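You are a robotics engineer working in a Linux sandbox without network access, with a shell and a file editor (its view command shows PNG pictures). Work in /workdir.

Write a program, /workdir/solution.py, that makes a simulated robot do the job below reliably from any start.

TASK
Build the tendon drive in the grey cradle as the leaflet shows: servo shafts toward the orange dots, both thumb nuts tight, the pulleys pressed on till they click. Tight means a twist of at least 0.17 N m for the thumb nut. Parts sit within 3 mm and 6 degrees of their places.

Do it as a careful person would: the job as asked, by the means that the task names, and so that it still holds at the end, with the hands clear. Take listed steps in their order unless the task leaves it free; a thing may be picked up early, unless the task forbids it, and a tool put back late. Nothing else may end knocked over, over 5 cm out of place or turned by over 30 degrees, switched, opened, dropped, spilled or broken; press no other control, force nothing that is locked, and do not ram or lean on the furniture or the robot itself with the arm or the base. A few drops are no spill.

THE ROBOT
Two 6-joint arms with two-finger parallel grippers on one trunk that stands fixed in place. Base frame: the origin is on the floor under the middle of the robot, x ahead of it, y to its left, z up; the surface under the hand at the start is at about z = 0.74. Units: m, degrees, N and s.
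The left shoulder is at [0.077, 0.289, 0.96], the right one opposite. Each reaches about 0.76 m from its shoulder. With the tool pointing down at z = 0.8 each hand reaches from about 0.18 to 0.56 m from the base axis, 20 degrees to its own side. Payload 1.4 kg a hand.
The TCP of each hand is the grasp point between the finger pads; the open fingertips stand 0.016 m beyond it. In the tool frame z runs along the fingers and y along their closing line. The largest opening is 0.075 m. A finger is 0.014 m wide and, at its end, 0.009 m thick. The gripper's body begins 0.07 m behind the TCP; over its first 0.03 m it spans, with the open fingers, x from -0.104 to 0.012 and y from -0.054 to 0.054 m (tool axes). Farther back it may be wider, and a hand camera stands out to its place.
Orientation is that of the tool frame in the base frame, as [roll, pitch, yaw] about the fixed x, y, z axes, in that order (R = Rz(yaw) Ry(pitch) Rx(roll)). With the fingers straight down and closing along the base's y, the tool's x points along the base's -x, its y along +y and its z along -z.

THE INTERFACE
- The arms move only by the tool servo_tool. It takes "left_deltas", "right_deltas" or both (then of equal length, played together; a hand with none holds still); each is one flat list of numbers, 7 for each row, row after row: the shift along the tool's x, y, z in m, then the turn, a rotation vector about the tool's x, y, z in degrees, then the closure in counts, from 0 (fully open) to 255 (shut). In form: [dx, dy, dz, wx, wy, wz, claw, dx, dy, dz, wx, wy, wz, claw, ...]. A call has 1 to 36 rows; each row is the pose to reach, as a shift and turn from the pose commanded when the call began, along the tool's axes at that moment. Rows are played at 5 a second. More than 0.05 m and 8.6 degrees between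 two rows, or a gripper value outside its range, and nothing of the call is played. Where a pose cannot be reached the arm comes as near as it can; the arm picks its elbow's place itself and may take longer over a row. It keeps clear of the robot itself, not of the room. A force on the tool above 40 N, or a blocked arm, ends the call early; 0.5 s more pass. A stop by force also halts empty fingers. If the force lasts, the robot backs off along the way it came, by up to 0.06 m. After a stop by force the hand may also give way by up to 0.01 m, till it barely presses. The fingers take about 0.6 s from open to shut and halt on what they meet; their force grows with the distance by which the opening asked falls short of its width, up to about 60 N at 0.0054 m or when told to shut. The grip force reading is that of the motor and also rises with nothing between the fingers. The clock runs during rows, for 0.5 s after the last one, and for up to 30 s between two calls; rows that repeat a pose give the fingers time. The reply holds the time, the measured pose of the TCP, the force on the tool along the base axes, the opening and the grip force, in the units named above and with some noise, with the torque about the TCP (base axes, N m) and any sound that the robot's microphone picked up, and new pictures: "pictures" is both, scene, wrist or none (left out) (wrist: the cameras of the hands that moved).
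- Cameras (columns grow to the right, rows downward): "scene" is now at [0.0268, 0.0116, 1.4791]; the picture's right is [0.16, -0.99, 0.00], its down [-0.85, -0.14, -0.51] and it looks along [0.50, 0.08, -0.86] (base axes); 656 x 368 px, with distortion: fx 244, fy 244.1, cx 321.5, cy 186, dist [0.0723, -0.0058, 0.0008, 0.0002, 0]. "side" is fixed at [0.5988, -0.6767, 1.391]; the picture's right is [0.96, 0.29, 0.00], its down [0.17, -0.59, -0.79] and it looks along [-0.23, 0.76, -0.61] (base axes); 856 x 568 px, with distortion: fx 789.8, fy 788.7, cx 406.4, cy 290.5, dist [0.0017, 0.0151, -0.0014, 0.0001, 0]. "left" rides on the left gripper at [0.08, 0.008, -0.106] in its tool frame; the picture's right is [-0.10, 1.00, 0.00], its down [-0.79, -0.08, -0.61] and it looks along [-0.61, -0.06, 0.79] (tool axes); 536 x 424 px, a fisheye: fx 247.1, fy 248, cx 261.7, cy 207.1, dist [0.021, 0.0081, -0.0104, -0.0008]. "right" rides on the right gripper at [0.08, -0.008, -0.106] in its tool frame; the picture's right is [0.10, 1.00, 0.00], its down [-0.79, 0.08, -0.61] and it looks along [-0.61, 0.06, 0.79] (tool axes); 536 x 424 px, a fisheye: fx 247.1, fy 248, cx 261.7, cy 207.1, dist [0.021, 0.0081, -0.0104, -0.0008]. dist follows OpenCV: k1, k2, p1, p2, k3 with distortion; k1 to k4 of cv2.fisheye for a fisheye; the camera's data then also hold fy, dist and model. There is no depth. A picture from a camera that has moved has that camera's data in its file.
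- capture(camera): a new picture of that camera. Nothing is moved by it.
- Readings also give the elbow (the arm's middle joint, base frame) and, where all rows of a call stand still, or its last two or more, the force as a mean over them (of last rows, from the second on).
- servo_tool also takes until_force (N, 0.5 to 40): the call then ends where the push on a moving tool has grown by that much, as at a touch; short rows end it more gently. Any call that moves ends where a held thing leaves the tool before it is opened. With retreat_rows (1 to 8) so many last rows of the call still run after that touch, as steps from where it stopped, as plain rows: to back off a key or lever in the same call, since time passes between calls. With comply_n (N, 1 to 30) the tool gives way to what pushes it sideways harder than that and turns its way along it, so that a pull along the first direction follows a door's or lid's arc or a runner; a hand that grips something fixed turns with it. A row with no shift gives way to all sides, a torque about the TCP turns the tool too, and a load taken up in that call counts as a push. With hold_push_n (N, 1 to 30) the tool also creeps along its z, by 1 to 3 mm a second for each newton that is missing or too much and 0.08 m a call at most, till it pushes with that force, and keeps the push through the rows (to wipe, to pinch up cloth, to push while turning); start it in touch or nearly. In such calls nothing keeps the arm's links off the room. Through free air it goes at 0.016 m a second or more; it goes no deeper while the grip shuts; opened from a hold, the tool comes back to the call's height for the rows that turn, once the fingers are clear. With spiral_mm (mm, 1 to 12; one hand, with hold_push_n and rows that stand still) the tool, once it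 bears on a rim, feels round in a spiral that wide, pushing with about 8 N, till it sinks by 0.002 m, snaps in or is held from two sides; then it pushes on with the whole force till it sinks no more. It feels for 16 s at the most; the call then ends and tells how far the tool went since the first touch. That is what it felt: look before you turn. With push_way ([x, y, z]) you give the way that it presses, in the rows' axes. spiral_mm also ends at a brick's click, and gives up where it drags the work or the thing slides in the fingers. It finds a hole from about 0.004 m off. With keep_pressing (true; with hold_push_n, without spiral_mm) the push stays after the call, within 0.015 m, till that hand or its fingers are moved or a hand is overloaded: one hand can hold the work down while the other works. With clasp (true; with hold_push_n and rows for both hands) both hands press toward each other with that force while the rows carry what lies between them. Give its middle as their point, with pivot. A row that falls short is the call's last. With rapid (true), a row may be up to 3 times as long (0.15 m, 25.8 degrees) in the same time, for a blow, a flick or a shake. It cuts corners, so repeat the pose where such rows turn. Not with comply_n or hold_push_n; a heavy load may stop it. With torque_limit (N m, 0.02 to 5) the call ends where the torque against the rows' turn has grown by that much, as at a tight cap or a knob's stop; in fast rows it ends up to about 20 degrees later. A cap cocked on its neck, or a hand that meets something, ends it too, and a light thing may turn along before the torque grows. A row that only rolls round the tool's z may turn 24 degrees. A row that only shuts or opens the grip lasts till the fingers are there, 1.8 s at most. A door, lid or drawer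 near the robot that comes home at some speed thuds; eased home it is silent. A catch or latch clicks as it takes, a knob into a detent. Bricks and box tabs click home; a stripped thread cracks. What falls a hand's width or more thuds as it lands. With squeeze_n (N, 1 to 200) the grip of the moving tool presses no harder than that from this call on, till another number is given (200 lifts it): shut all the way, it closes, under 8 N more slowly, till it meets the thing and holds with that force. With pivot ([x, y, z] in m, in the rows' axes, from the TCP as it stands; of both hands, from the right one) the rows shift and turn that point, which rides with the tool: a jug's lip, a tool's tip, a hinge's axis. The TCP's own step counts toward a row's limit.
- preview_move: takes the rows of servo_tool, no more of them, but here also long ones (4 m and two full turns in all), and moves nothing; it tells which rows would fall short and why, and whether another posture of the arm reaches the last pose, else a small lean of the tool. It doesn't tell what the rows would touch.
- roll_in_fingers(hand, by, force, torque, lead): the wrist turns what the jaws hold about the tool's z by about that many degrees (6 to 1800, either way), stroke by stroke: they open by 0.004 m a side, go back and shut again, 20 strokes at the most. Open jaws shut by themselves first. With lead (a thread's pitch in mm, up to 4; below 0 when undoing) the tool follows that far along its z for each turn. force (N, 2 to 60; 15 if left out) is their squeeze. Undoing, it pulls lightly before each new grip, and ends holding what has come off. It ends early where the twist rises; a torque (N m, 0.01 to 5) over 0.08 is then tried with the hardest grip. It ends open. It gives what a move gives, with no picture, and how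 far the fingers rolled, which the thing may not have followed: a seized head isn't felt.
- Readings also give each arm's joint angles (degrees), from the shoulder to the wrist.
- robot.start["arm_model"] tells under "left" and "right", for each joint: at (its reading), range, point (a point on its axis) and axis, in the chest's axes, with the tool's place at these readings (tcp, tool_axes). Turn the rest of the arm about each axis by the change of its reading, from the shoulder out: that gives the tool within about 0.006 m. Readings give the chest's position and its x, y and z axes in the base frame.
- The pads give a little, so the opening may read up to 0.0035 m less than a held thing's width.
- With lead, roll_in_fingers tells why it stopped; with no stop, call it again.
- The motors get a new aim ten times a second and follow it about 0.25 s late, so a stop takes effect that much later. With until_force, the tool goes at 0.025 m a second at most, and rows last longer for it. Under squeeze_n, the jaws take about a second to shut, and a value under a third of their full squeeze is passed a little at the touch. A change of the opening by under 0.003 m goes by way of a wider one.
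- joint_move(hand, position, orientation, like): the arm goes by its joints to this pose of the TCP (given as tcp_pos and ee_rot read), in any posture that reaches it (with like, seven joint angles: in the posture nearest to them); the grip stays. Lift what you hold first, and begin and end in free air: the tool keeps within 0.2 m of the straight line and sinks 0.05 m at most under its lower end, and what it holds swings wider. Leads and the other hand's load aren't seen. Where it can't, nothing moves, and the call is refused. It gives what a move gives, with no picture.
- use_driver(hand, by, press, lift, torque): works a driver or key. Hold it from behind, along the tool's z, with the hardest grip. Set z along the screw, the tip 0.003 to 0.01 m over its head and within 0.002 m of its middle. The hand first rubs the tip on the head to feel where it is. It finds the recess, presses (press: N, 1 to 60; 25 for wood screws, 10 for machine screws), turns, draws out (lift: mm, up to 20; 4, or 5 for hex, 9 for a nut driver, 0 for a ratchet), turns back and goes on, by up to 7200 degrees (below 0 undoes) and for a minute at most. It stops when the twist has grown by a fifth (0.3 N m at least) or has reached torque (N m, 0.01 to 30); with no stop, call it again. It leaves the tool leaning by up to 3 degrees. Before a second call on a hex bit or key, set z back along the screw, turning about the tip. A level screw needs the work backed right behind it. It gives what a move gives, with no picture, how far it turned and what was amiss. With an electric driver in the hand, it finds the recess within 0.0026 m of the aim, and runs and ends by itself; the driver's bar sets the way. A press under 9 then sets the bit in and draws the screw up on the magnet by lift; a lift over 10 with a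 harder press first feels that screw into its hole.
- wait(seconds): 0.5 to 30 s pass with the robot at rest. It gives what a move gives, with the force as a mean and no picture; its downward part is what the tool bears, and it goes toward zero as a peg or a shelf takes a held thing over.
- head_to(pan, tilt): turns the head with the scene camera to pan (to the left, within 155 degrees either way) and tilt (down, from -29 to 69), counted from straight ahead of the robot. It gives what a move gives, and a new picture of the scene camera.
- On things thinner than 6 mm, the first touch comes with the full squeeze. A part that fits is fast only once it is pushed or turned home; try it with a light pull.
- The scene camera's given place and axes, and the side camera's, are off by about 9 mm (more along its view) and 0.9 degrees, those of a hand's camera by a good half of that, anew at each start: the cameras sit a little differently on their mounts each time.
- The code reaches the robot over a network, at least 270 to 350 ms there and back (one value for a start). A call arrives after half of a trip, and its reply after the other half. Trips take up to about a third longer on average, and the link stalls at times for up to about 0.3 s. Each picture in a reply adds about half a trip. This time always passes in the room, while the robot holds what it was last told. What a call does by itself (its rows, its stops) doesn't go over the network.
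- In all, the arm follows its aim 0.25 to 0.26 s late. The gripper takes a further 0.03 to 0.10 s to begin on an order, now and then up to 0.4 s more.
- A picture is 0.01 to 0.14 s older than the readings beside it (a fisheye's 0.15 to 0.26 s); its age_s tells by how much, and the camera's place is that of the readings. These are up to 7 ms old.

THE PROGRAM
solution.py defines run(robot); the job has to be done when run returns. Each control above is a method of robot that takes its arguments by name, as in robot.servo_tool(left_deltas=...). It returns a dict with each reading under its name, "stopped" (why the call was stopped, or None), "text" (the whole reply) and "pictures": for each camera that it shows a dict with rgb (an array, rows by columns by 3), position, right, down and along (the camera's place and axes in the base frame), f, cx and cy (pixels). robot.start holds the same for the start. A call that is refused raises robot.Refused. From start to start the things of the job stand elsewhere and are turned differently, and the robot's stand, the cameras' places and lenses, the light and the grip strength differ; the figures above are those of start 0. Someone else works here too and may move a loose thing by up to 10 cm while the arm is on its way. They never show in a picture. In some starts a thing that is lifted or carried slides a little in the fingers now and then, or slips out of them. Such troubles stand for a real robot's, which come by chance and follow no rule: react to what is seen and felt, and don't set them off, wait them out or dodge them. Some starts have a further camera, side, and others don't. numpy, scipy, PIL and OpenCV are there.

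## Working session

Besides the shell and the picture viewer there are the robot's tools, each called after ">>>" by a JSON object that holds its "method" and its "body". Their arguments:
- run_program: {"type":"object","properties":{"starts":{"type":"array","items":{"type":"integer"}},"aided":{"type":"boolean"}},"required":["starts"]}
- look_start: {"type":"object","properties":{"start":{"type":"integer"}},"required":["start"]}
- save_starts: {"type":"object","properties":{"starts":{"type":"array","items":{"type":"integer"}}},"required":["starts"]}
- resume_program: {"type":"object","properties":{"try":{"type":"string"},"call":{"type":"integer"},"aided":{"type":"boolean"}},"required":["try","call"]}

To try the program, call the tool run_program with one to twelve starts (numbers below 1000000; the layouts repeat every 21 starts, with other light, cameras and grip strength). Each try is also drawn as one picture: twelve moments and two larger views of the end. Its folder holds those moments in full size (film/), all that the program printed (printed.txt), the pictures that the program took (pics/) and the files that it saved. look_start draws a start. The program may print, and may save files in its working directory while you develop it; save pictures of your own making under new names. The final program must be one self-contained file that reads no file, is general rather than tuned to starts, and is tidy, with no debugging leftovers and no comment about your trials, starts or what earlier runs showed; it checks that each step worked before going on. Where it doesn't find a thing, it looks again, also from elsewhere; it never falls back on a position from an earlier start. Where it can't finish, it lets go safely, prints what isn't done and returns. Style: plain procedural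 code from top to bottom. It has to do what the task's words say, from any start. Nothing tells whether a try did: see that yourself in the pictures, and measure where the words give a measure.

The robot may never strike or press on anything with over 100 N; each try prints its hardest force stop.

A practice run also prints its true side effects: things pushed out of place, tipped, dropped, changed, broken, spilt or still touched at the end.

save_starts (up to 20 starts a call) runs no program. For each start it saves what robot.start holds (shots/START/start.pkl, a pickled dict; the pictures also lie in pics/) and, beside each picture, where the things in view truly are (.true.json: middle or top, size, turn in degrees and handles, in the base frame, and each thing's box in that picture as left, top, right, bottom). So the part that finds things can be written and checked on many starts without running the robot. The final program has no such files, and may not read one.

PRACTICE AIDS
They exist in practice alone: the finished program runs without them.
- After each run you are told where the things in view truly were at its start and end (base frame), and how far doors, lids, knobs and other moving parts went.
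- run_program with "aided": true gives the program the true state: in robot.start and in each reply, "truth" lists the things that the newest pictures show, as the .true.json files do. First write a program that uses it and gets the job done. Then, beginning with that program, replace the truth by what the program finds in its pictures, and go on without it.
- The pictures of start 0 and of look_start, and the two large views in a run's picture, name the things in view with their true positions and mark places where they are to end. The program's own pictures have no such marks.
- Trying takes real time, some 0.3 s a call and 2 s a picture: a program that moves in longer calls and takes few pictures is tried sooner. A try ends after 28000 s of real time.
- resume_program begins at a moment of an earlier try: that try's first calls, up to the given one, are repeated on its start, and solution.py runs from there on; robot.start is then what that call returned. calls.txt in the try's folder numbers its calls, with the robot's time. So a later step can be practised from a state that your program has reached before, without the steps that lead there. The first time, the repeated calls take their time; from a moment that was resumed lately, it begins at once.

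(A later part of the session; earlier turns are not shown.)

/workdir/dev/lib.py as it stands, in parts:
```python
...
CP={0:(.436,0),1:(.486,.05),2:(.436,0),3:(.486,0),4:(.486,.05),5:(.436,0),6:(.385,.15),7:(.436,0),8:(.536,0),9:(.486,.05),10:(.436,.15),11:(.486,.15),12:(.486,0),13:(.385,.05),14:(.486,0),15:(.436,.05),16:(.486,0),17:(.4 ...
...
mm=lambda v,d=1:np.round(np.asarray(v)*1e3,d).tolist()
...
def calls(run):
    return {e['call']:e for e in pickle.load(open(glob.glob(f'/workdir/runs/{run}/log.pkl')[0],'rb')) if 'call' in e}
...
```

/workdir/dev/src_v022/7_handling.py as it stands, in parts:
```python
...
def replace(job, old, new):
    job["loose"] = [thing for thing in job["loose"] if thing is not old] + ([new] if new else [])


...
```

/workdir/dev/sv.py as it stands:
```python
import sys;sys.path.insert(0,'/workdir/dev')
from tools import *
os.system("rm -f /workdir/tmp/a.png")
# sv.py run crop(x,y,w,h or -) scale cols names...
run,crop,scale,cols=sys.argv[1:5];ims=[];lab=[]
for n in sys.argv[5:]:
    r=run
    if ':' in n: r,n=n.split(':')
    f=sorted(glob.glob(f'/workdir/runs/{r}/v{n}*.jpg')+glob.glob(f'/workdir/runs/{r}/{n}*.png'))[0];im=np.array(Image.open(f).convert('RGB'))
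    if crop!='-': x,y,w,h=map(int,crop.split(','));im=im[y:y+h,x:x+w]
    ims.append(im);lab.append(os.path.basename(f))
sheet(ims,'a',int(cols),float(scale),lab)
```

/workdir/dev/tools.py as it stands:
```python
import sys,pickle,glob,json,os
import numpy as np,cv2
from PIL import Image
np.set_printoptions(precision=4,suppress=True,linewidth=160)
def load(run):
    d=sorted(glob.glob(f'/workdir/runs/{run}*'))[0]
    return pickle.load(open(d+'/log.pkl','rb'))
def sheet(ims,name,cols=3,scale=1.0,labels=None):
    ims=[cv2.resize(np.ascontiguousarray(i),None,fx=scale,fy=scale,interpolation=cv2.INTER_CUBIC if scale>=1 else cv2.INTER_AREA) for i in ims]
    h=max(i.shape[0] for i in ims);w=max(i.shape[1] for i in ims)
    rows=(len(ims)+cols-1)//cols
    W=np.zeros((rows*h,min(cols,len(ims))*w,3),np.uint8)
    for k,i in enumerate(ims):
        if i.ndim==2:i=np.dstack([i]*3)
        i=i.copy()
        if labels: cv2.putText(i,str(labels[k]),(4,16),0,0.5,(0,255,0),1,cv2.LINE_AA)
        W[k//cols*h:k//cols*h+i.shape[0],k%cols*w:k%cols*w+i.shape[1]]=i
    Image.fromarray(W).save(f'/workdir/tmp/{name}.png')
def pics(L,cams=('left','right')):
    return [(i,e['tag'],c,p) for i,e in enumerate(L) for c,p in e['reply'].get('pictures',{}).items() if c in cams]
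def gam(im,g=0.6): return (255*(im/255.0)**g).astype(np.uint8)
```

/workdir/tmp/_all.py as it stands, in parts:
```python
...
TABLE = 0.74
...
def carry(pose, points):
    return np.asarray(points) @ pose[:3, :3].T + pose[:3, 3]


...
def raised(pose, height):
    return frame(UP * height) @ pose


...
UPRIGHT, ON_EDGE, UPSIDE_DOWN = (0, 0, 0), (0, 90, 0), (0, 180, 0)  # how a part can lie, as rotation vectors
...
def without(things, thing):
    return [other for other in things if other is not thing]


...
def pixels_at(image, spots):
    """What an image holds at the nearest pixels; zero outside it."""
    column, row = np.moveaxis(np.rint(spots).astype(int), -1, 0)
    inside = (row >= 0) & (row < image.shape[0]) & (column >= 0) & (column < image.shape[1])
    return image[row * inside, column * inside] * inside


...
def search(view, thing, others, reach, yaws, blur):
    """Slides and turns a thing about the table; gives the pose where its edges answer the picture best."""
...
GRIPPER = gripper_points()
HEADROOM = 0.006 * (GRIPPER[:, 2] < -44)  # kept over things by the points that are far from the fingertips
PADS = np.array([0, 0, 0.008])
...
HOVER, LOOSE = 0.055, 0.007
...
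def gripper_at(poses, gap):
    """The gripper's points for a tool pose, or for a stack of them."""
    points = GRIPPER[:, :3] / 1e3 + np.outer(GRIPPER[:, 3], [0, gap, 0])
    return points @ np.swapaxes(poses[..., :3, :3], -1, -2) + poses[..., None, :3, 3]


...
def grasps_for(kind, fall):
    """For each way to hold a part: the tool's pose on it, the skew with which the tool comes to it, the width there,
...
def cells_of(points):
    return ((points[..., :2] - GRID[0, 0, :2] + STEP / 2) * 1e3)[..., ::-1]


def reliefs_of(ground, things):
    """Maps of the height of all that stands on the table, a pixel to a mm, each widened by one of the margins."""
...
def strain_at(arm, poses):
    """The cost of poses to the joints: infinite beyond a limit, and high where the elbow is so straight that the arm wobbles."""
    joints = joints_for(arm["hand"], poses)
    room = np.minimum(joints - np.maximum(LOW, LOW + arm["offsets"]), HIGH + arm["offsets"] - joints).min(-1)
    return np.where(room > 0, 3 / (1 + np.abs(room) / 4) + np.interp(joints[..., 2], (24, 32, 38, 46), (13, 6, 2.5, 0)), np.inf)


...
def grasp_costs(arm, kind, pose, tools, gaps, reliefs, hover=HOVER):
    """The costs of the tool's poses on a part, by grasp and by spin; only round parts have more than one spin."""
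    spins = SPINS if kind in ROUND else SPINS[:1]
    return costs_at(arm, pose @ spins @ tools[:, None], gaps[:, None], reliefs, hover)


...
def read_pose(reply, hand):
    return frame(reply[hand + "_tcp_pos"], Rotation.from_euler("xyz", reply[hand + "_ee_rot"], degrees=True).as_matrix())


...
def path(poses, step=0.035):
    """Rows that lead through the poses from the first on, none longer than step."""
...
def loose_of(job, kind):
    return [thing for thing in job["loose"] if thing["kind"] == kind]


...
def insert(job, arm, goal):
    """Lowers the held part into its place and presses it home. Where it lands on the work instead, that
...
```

```bash
cd /workdir && sed -n '/^755 /,$p' runs/030_start104/notes.txt | grep -E "MOVE|pressed|SETB|check|gripped" | cut -c1-170 | tail -22; ls runs/030_start104 | grep -E "^v(54|55|68|69|72|8[5-9])" | tr '\n' ' '; python3 dev/sv.py 030_start104 336,150,400,400 1.2 4 542 551 560 688 692 721 729 $(ls runs/030_start104 | grep -E "^v8.*check" | tail -1 | cut -c2-4)
```

```text
787 1522s     pressed [-1.  -0.3  1.7] [-0.4 -1.4 -0.2] F [-0.9, 2.0, 17.7] 
794 1535s     pressed [-1.6 -1.8  2.6] [-0.3 -1.1 -0. ] F [3.5, 0.3, 19.5] 
802 1550s     pressed [-2.  -2.1  2. ] [-0.7 -0.9 -0. ] F [-5.5, 3.5, 17.4] 
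809 1564s     pressed [-1.6 -0.9  2.7] [-0.7 -1.1 -0.1] F [3.2, -1.2, 19.2] 
812 1570s SETBACK the pulley does not go in
826 1596s MOVE pulley [334.  52.] -120 left tilt -0 width 28.1 -> 2 [438. 146.] -99 cost 1.6
829 1607s MOVE pulley [333.  54.] -120 left tilt -0 width 28.1 -> 2 [438. 146.] -99 cost 1.6
840 1624s   gripped 26.8 28.1 29.3 [ 0.3 -0.3  0. ]
852 1646s     pressed [-2.6 -1.7 -1.6] [-0.5 -0.9 -0.3] F [0.7, 0.4, 17.2] 
859 1659s     pressed [-1.5 -1.3  1.7] [-0.5 -0.5 -0. ] F [-1.8, 1.6, 17.2] 
865 1668s   check [0.82, 0.81, 0.64] [-0.6 -0.2  0.2] [-0.1  0.8 -0. ] ERR [ 1.  0. -1.] true [ 9. 38. 50.] tilt 0
865 1668s SETBACK the pulley does not sit in its place
874 1690s   check [0.82, 0.79, 0.6] [-0.8 -0.2  0.2] [0.1 1.2 0. ] ERR [ 1.  0. -1.] true [ 9. 38. 50.] tilt 0
880 1699s   gripped 26.7 28.1 29.7 [-0.   0.3  2.1]
889 1715s     pressed [-2.9 -3.  -3.7] [-0.9 -1.1 -0.3] F [-0.2, 0.9, 15.4] 
897 1730s     pressed [-2.  -2.2  0.2] [-0.8 -1.5 -0.1] F [0.9, 0.6, 16.7] click
901 1735s   check [0.84, 0.79, 0.59] [-0.4  0.6 -0.2] [-0.2  1.   0. ] ERR [0. 0. 0.] true [10. 38. 49.] tilt 0
905 1746s MOVE pulley [383. -43.] 0 left tilt 0 width 28.1 -> 0 [439.  70.] -89 cost 1.8
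907 1754s MOVE pulley [383. -48.] 0 left tilt -0 width 28.1 -> 0 [439.  70.] -89 cost 1.8
920 1775s   gripped 27.2 28.1 29.6 [ 0.8  0.4 -0.8]
932 1796s     pressed [-1.2 -2.1 -5. ] [-0.3 -0.4 -0.1] F [-0.1, 0.0, 14.2] click
936 1802s   check [0.87, 0.82, 0.56] [ 0.3  0.3 -0.2] [-0.   1.4 -0. ] ERR [0. 0. 0.] true [ 10. -38.  49.] tilt 0
v540_load.jpg v542_load.jpg v551_load.jpg v688_load.jpg v692_check.jpg v695_setback.jpg v721_load.jpg v729_load.jpg v854_load.jpg v861_load.jpg v865_check.jpg v868_setback.jpg v874_check.jpg v883_load.jpg v885_load.jpg v891_load.jpg 
```

View /workdir/tmp/a.png

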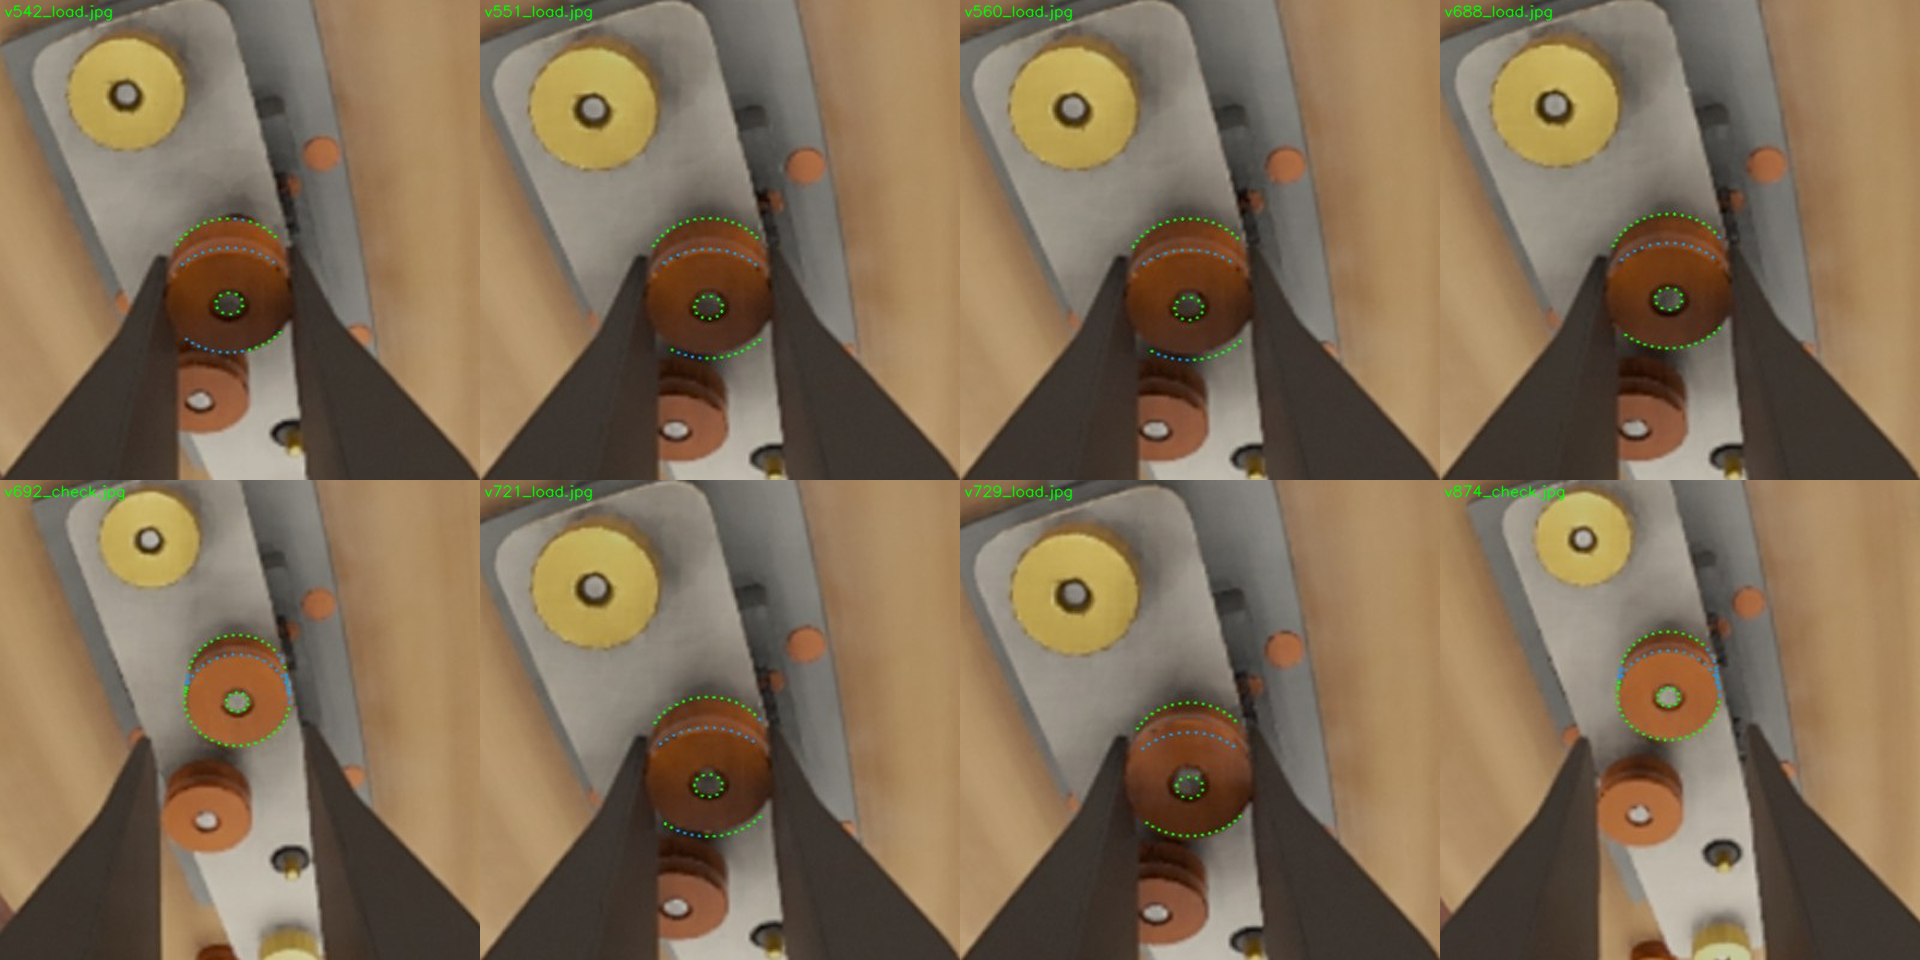

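```bash
cd /workdir && cat > tmp/t55.py <<'EOF'
import glob,re
rows=[]
for f in sorted(glob.glob('/workdir/runs/0[23][024689]_*/notes.txt')):
    if f.split('/')[3][:3]<'024': continue
    L=open(f).read().split('\n');kind=None;first=True
    for i,l in enumerate(L):
        m=re.search(r'MOVE (\w+)',l)
        if m: kind=m.group(1)
        if 'gripped' in l: first=True
        if kind=='pulley' and ' pressed ' in l:
            z=float(re.search(r'pressed \[(.*?)\]',l).group(1).split()[2]);F=float(re.search(r'F \[(.*?)\]',l).group(1).split(',')[2])
            zl=float(re.search(r'landed \[(.*?)\]',L[i-1]).group(1).split()[2])
            t=None
            for k in L[i+1:i+4]:
                m=re.search(r'true \[(.*?)\]',k)
                if m: t=float(m.group(1).split()[2]);break
            rows.append((f.split('/')[3],first,'click' in l,zl,z,F,t));first=False
import numpy as np
for first in (True,):
    c=[r for r in rows if r[1]==first and r[2]];print('clicked',len(c),'landed',np.percentile([r[3] for r in c],[0,10,50,90,100]),'pressed',np.percentile([r[4] for r in c],[0,10,50,90,100]),'F',np.percentile([r[5] for r in c],[0,10,50,90,100]))
    for r in rows:
        if r[1]==first and not r[2]: print(r)
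print('later');[print(r) for r in rows if not r[1] and '104' not in r[0]]
EOF
python3 tmp/t55.py
```

```text
clicked 45 landed [-2.   -0.12  1.2   5.46  6.8 ] pressed [-7.  -5.6 -3.6 -2.2  0.9] F [13.3 14.7 15.8 16.8 17.5]
('024_start25', True, False, 6.8, 2.2, 16.7, 55.0)
('024_start33', True, False, 5.0, -0.6, 14.4, 50.0)
('024_start33', True, False, 6.7, 3.6, 18.1, 56.0)
('028_start60', True, False, 6.7, 3.0, 17.6, 55.0)
('028_start60', True, False, 7.9, -0.9, 14.4, 49.0)
('028_start60', True, False, 9.9, 4.4, 18.9, 53.0)
('028_start72', True, False, 7.6, -0.4, 16.4, 53.0)
('028_start79', True, False, 6.0, 1.6, 17.8, 56.0)
('030_start101', True, False, 6.7, 2.2, 17.4, 56.0)
('030_start104', True, False, 7.2, 2.7, 18.0, 55.0)
('030_start104', True, False, 4.1, -3.1, 16.7, 50.0)
('030_start104', True, False, 5.7, -3.6, 15.5, 49.0)
('030_start104', True, False, 3.8, -4.9, 14.3, 51.0)
('030_start104', True, False, 1.9, -1.6, 17.2, 50.0)
('030_start104', True, False, 1.9, -3.7, 15.4, 50.0)
('030_start90', True, False, 7.4, 4.0, 19.4, 55.0)
('030_start92', True, False, 6.5, 3.5, 17.9, 56.0)
('030_start98', True, False, 6.1, 0.9, 16.8, 54.0)
later
('024_start25', False, True, 1.1, -3.3, 16.1, 49.0)
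('024_start33', False, False, 3.7, 1.3, 17.1, 49.0)
('024_start33', False, False, 6.3, 3.2, 17.6, 49.0)
('024_start33', False, False, 5.7, 2.4, 17.5, 49.0)
('024_start33', False, False, 5.7, 2.6, 17.0, 49.0)
('024_start33', False, False, 5.5, 2.7, 18.3, 49.0)
('024_start33', False, False, 5.9, 3.1, 18.9, 49.0)
('024_start33', False, False, 6.4, 3.1, 17.3, 49.0)
('024_start33', False, True, 5.0, 2.4, 18.2, 49.0)
('024_start33', False, False, 6.1, 3.1, 17.7, 56.0)
('024_start33', False, True, 0.1, -3.2, 16.0, 49.0)
('028_start60', False, True, 4.6, -3.9, 16.3, 49.0)
('028_start60', False, True, 12.3, 8.5, 20.4, 53.0)
('028_start60', False, False, 9.4, 4.2, 20.3, 53.0)
('028_start60', False, False, 10.0, 4.9, 22.1, 53.0)
('028_start60', False, False, 9.8, 5.8, 21.1, 53.0)
('028_start60', False, False, 10.6, 6.5, 20.1, 55.0)
('028_start60', False, False, 8.5, 6.4, 18.8, 55.0)
('028_start60', False, False, 8.2, 6.5, 19.4, 53.0)
('028_start60', False, False, 9.0, 7.6, 20.8, 55.0)
('028_start60', False, False, 8.4, 6.6, 19.0, 53.0)
('028_start60', False, False, 10.4, 7.8, 20.8, 55.0)
('028_start60', False, False, 7.3, 5.2, 19.2, 55.0)
('028_start60', False, False, 8.3, 6.3, 19.5, 55.0)
('028_start72', False, True, 5.3, -3.2, 15.5, 49.0)
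('028_start79', False, True, 5.1, -3.9, 15.2, 49.0)
('030_start101', False, True, 0.6, -5.0, 15.3, 49.0)
('030_start90', False, False, 6.6, 2.8, 18.3, 55.0)
('030_start90', False, False, 2.7, -2.6, 15.3, 49.0)
('030_start92', False, True, 0.4, -4.0, 15.0, 49.0)
('030_start98', False, False, 8.0, 2.3, 19.2, 55.0)
('030_start98', False, False, 4.9, -0.3, 18.1, 56.0)
('030_start98', False, True, 0.5, -5.8, 15.9, 49.0)
```

```bash
cd /workdir && ls runs/030_start87 | grep -E "^v(19|20|21)" | tr '\n' ' '; python3 dev/sv.py 030_start87 - 0.6 3 200 202 210; grep -h -E "SETBACK.*(left the tool|slipped)" -B30 runs/0{22,24,26,28,30}_*/notes.txt | awk '/MOVE/{k=$4} /SETBACK.*(left the tool|slipped)/{if(k!="")print k; k=""}' | sort | uniq -c; ls runs/0{22,24,26,28,30}_*/notes.txt | wc -l
```

```text
v197_setback.jpg v200_survey.jpg v202_inspect.jpg v205_setback.jpg v208_survey.jpg v210_inspect.jpg v213_setback.jpg v216_survey.jpg v218_inspect.jpg       4 nut
      3 plate
      5 servo
36
```

View /workdir/tmp/a.png

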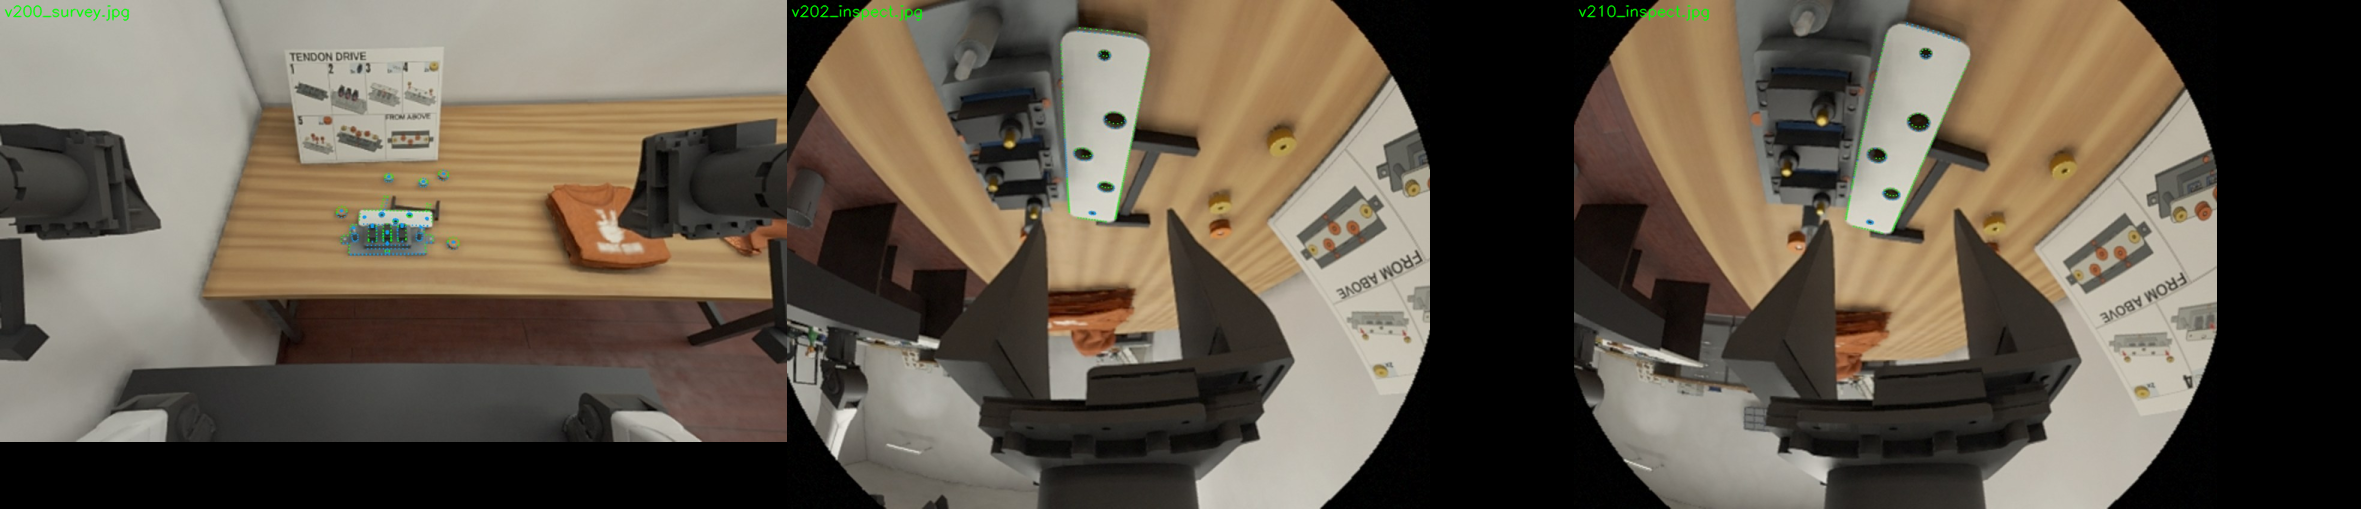

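```bash
cd /workdir && cat > tmp/t56.py <<'EOF'
import sys;sys.path.insert(0,'/workdir/dev')
from lib import *
job,_=pickle.load(open('/workdir/runs/030_start87/state215.pkl','rb'))
p=loose_of(job,'plate')[0]
print(np.round(p['pose'],3), [(t['kind'],mm(t['pose'][:3,3],0)) for t in job['loose']+job['built']])
g=grasps_for('plate',UPRIGHT);rel=reliefs_of(job['ground'],job['built']+without(job['loose'],p))
for arm in job['arms']:
    P=p['pose']@g['approach']
    st=(strain_at(arm,P)+strain_at(arm,raised(P,HOVER)))/2
    c=grasp_costs(arm,'plate',p['pose'],g['approach'],g['gap'],rel)[:,0]
    print(arm['hand'],len(c),np.isfinite(st).sum(),np.isfinite(c).sum())
    pts=gripper_at(P,0.06);h=pts[...,2]-TABLE;h=np.maximum(h-HEADROOM,np.minimum(h,0.001));pen=pixels_at(rel[0],cells_of(pts))-h
    for k in [k for k in np.argsort(pen.max(1)) if np.isfinite(st[k])][:8]:
        j=pen[k].argmax();print('  ',mm(carry(g['pose'][k],PADS)),'tilt',round(np.degrees(np.arcsin(-P[k][2,0]))),'roll',round(np.degrees(np.arcsin(P[k][2,1]))),'strain',st[k].round(1),'pen',mm(pen[k].max()),GRIPPER[j].round(),mm(pts[k,j]))
EOF
python3 tmp/t56.py; grep -A12 -E "SETBACK.*left the tool" runs/030_start85/notes.txt | cut -c1-160 | grep -v survey; grep -E "plate" runs/030_start85/notes.txt | grep -v survey | cut -c1-160
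```

```text
[[ 0.984  0.017 -0.178  0.548]
 [-0.014  1.     0.015 -0.02 ]
 [ 0.178 -0.012  0.984  0.75 ]
 [ 0.     0.     0.     1.   ]] [('rest', [589.0, -48.0, 740.0]), ('pulley', [475.0, -170.0, 740.0]), ('pulley', [574.0, 130.0, 740.0]), ('pulley', [716.0, -166.0, 740.0]), ('nut', [703.0, -1.0, 740.0]), ('nut', [685.0, -104.0, 740.0]), ('plate', [548.0, -20.0, 750.0]), ('cradle', [490.0, 3.0, 740.0]), ('servo', [490.0, 3.0, 746.0]), ('servo', [489.0, 41.0, 746.0]), ('servo', [491.0, -35.0, 746.0])]
left 1280 411 0
   [0.0, 84.0, 4.2] tilt 31 roll -2 strain 1.8 pen 19.4 [ 1.  0. 16. -0.] [518.2, 60.6, 746.4]
   [0.0, 84.0, 10.5] tilt 30 roll 10 strain 0.2 pen 20.7 [ 1. -8. 16. -0.] [511.2, 60.7, 745.1]
   [0.0, 84.0, 4.7] tilt 31 roll 2 strain 0.3 pen 21.3 [ 1. -8. 16. -0.] [510.6, 60.7, 744.5]
   [0.0, 84.0, 4.1] tilt 21 roll 2 strain 1.7 pen 22.3 [ 1. -8. 16. -0.] [510.7, 62.0, 743.5]
   [0.0, 84.0, 4.4] tilt 41 roll -2 strain 0.3 pen 22.6 [ 8. -8. 16. -0.] [510.1, 64.7, 743.2]
   [0.0, 84.0, 4.3] tilt 51 roll -2 strain 0.4 pen 22.9 [ 8.  0. 16. -0.] [518.1, 62.6, 742.9]
   [0.0, 84.0, 5.1] tilt 30 roll 6 strain 0.3 pen 23.5 [ 1. -8. 16. -0.] [511.2, 60.7, 742.3]
   [0.0, 84.0, 10.7] tilt 40 roll 10 strain 0.3 pen 24.1 [ 8. -8. 16. -0.] [511.8, 64.6, 741.7]
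right 1280 387 0
   [0.0, -84.0, 10.5] tilt 29 roll -10 strain 0.2 pen 0.3 [ 8.  0. 16. -0.] [575.9, -107.4, 755.9]
   [0.0, -84.0, 10.7] tilt 39 roll -10 strain 0.3 pen 0.4 [ 8.  0. 16. -0.] [575.9, -105.5, 755.8]
   [0.0, -84.0, 10.6] tilt 48 roll -10 strain 0.3 pen 0.5 [ 8.  0. 16. -0.] [576.0, -103.6, 755.7]
   [0.0, -84.0, 10.0] tilt 19 roll -10 strain 0.3 pen 4.1 [-34.  14. -28.   0.] [493.7, -83.3, 797.2]
   [0.0, -84.0, 6.4] tilt 29 roll -10 strain 0.2 pen 4.4 [ 8.  0. 16. -0.] [576.6, -107.5, 751.8]
   [0.0, -84.0, 6.6] tilt 39 roll -10 strain 0.3 pen 4.5 [ 8.  0. 16. -0.] [576.6, -105.6, 751.7]
   [0.0, -84.0, 6.5] tilt 48 roll -10 strain 0.3 pen 4.5 [ 8.  0. 16. -0.] [576.7, -103.7, 751.7]
   [0.0, -84.0, 5.1] tilt 28 roll -14 strain 0.2 pen 6.6 [-41.  14. -28.   0.] [490.5, -85.5, 794.7]
64 165s SETBACK the left arm did not get there: stopped in row 5 (left hand): the held thing left the tool; the commanded pose is now the measured one
69 175s CHECKPOINT servo
70 176s MOVE servo [612. 224.] -45 left tilt 30 width 19.6 -> 2 [493.  84.] 0 cost 12.0
72 186s     lies [0.68, 0.54, 0.54, 0.24, 0.14, 0.39] False
72 186s   inspect 0.68 [-6.3  0.1  0. ] 1 (0, 0, 0)
72 186s MOVE servo [606. 224.] -44 left tilt 25 width 19.6 -> 2 [493.  84.] 0 cost 11.6
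74 196s   sight 0.69 [ 0.7 -1.3  0. ] ERR [-0.5  2.9  0. ] true [114. 174.   0.] tilt 0
75 198s     settled 1 [-0.7  0.  -1.2] 0.31
77 201s   sight 0.76 0.73 [-0.6  0.1 -0.6] [ 0.8 -1.4 -1.5] ERR [ 0.4  1.5 -1.5] true [114. 174.   0.] tilt 0
81 207s     settled 4 [ 4.1 -2.5  4.6] 0.82
82 208s   gripped 18.8 19.6 32.6 [3.3 0.4 4.6]
83 210s CHECKPOINT held
160 378s CHECKPOINT plate
163 386s MOVE plate [648.  65.] 14 left tilt 49/0/r8/s0 width 46.8 -> None [512. 296.] 120 cost 17.9
165 404s MOVE plate [643.  65.] 13 left tilt 49/0/r8/s0 width 46.8 -> None [512. 296.] 120 cost 17.4
185 449s CHECKPOINT plate
188 456s MOVE plate [512. 296.] 120 left tilt 10/20/r0/s0 width 46.8 -> 0 [493.  46.] 0 cost 6.4
190 464s MOVE plate [510. 300.] 120 left tilt 10/20/r0/s0 width 46.8 -> 0 [493.  46.] 0 cost 6.4
192 468s SETBACK the plate is not where it was
197 478s CHECKPOINT plate
198 479s MOVE plate [494. 359.] 120 left tilt 10/20/r0/s0 width 46.8 -> 0 [493.  46.] 0 cost 5.4
200 488s MOVE plate [500. 366.] 120 left tilt 10/20/r0/s0 width 46.8 -> 0 [493.  46.] 0 cost 6.4
```

```bash
cd /workdir && cat > tmp/t57.py <<'EOF'
import sys;sys.path.insert(0,'/workdir/dev')
from lib import *
import re
for f in sorted(glob.glob('/workdir/runs/0[123]*/notes.txt')):
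    run=f.split('/')[3]
    if run[:3] in('025','027','029'): continue
    txt=open(f).read()
    if 'left the tool' not in txt and 'slipped' not in txt: continue
    if not os.path.exists(f.replace('notes.txt','log.pkl')): print(run,'nolog');continue
    C=calls(run);L=txt.split('\n');kind=None;g=None
    for l in L:
        m=re.search(r'MOVE (\w+)\S* \[(.*?)\] \S+ (\w+) tilt (\S+)',l)
        if m: kind,at,hand,tilt=m.groups()
        if ' gripped ' in l: g=int(l.split()[0])
        if 'SETBACK' in l and ('left the tool' in l or 'slipped' in l) and g:
            n=int(l.split()[0]);r=C[n]['reply'];p0=np.array(C[g]['reply'][hand+'_tcp_pos']);p=np.array(r[hand+'_tcp_pos'])
            tr=[]
            for k in range(n+1,n+14):
                for t in C.get(k,{'reply':{}})['reply'].get('truth',[]):
                    if kind in t['name'] and 'rest' not in t['name']: tr.append((mm(np.linalg.norm(t['centre'][:2]-p[:2]),0),mm(t['centre'],0),t['tilt']))
            cp=CP[int(run.split('start')[1])%21]
            print(run,kind,'tilt',tilt,'dt %.1f'%(r['time_s']-C[g]['reply']['time_s']),'moved',mm(p-p0,0),'to cradle',mm(p[:2]-cp,0),min(tr) if tr else None);g=None
EOF
python3 tmp/t57.py
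```

```text
019_start10 servo tilt 0 dt 2.6 moved [2.0, 0.0, 54.0] to cradle [25.0, 180.0] (48.0, [436.0, 371.0, 766.0], 75)
022_start15 nut tilt 10 dt 4.1 moved [-21.0, -67.0, 79.0] to cradle [60.0, 37.0] (26.0, [504.0, 112.0, 746.0], 0)
022_start7 nut tilt 0 dt 3.0 moved [-1.0, 1.0, 51.0] to cradle [-106.0, 218.0] (34.0, [311.0, 190.0, 746.0], 0)
024_start35 servo tilt 10 dt 2.3 moved [-0.0, 0.0, 50.0] to cradle [-62.0, -125.0] (11.0, [435.0, -124.0, 765.0], 0)
024_start35 servo tilt 5 dt 2.2 moved [-1.0, -1.0, 53.0] to cradle [-119.0, -20.0] (12.0, [369.0, -32.0, 765.0], 0)
024_start35 servo tilt -0 dt 4.3 moved [-24.0, 4.0, 82.0] to cradle [-36.0, 201.0] (111.0, [544.0, 142.0, 750.0], 90)
026_start51 plate tilt 10/-20/r0/s0 dt 2.6 moved [-1.0, 1.0, 53.0] to cradle [-9.0, 282.0] (11.0, [479.0, 343.0, 743.0], 0)
026_start51 plate tilt -10/0/r0/s0 dt 2.5 moved [-2.0, 2.0, 51.0] to cradle [-10.0, 294.0] (4.0, [480.0, 342.0, 743.0], 0)
026_start56 nut tilt 30 dt 308.9 moved [-87.0, 326.0, 68.0] to cradle [2.0, 104.0] (19.0, [486.0, 85.0, 794.0], 0)
028_start66 nolog
030_start85 servo tilt 25 dt 2.2 moved [-1.0, 0.0, 49.0] to cradle [119.0, 172.0] (5.0, [600.0, 224.0, 765.0], 0)
030_start87 plate tilt 40/-20/r0/s0 dt 4.3 moved [-87.0, 46.0, 74.0] to cradle [3.0, -34.0] (55.0, [543.0, -22.0, 753.0], 11)
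```

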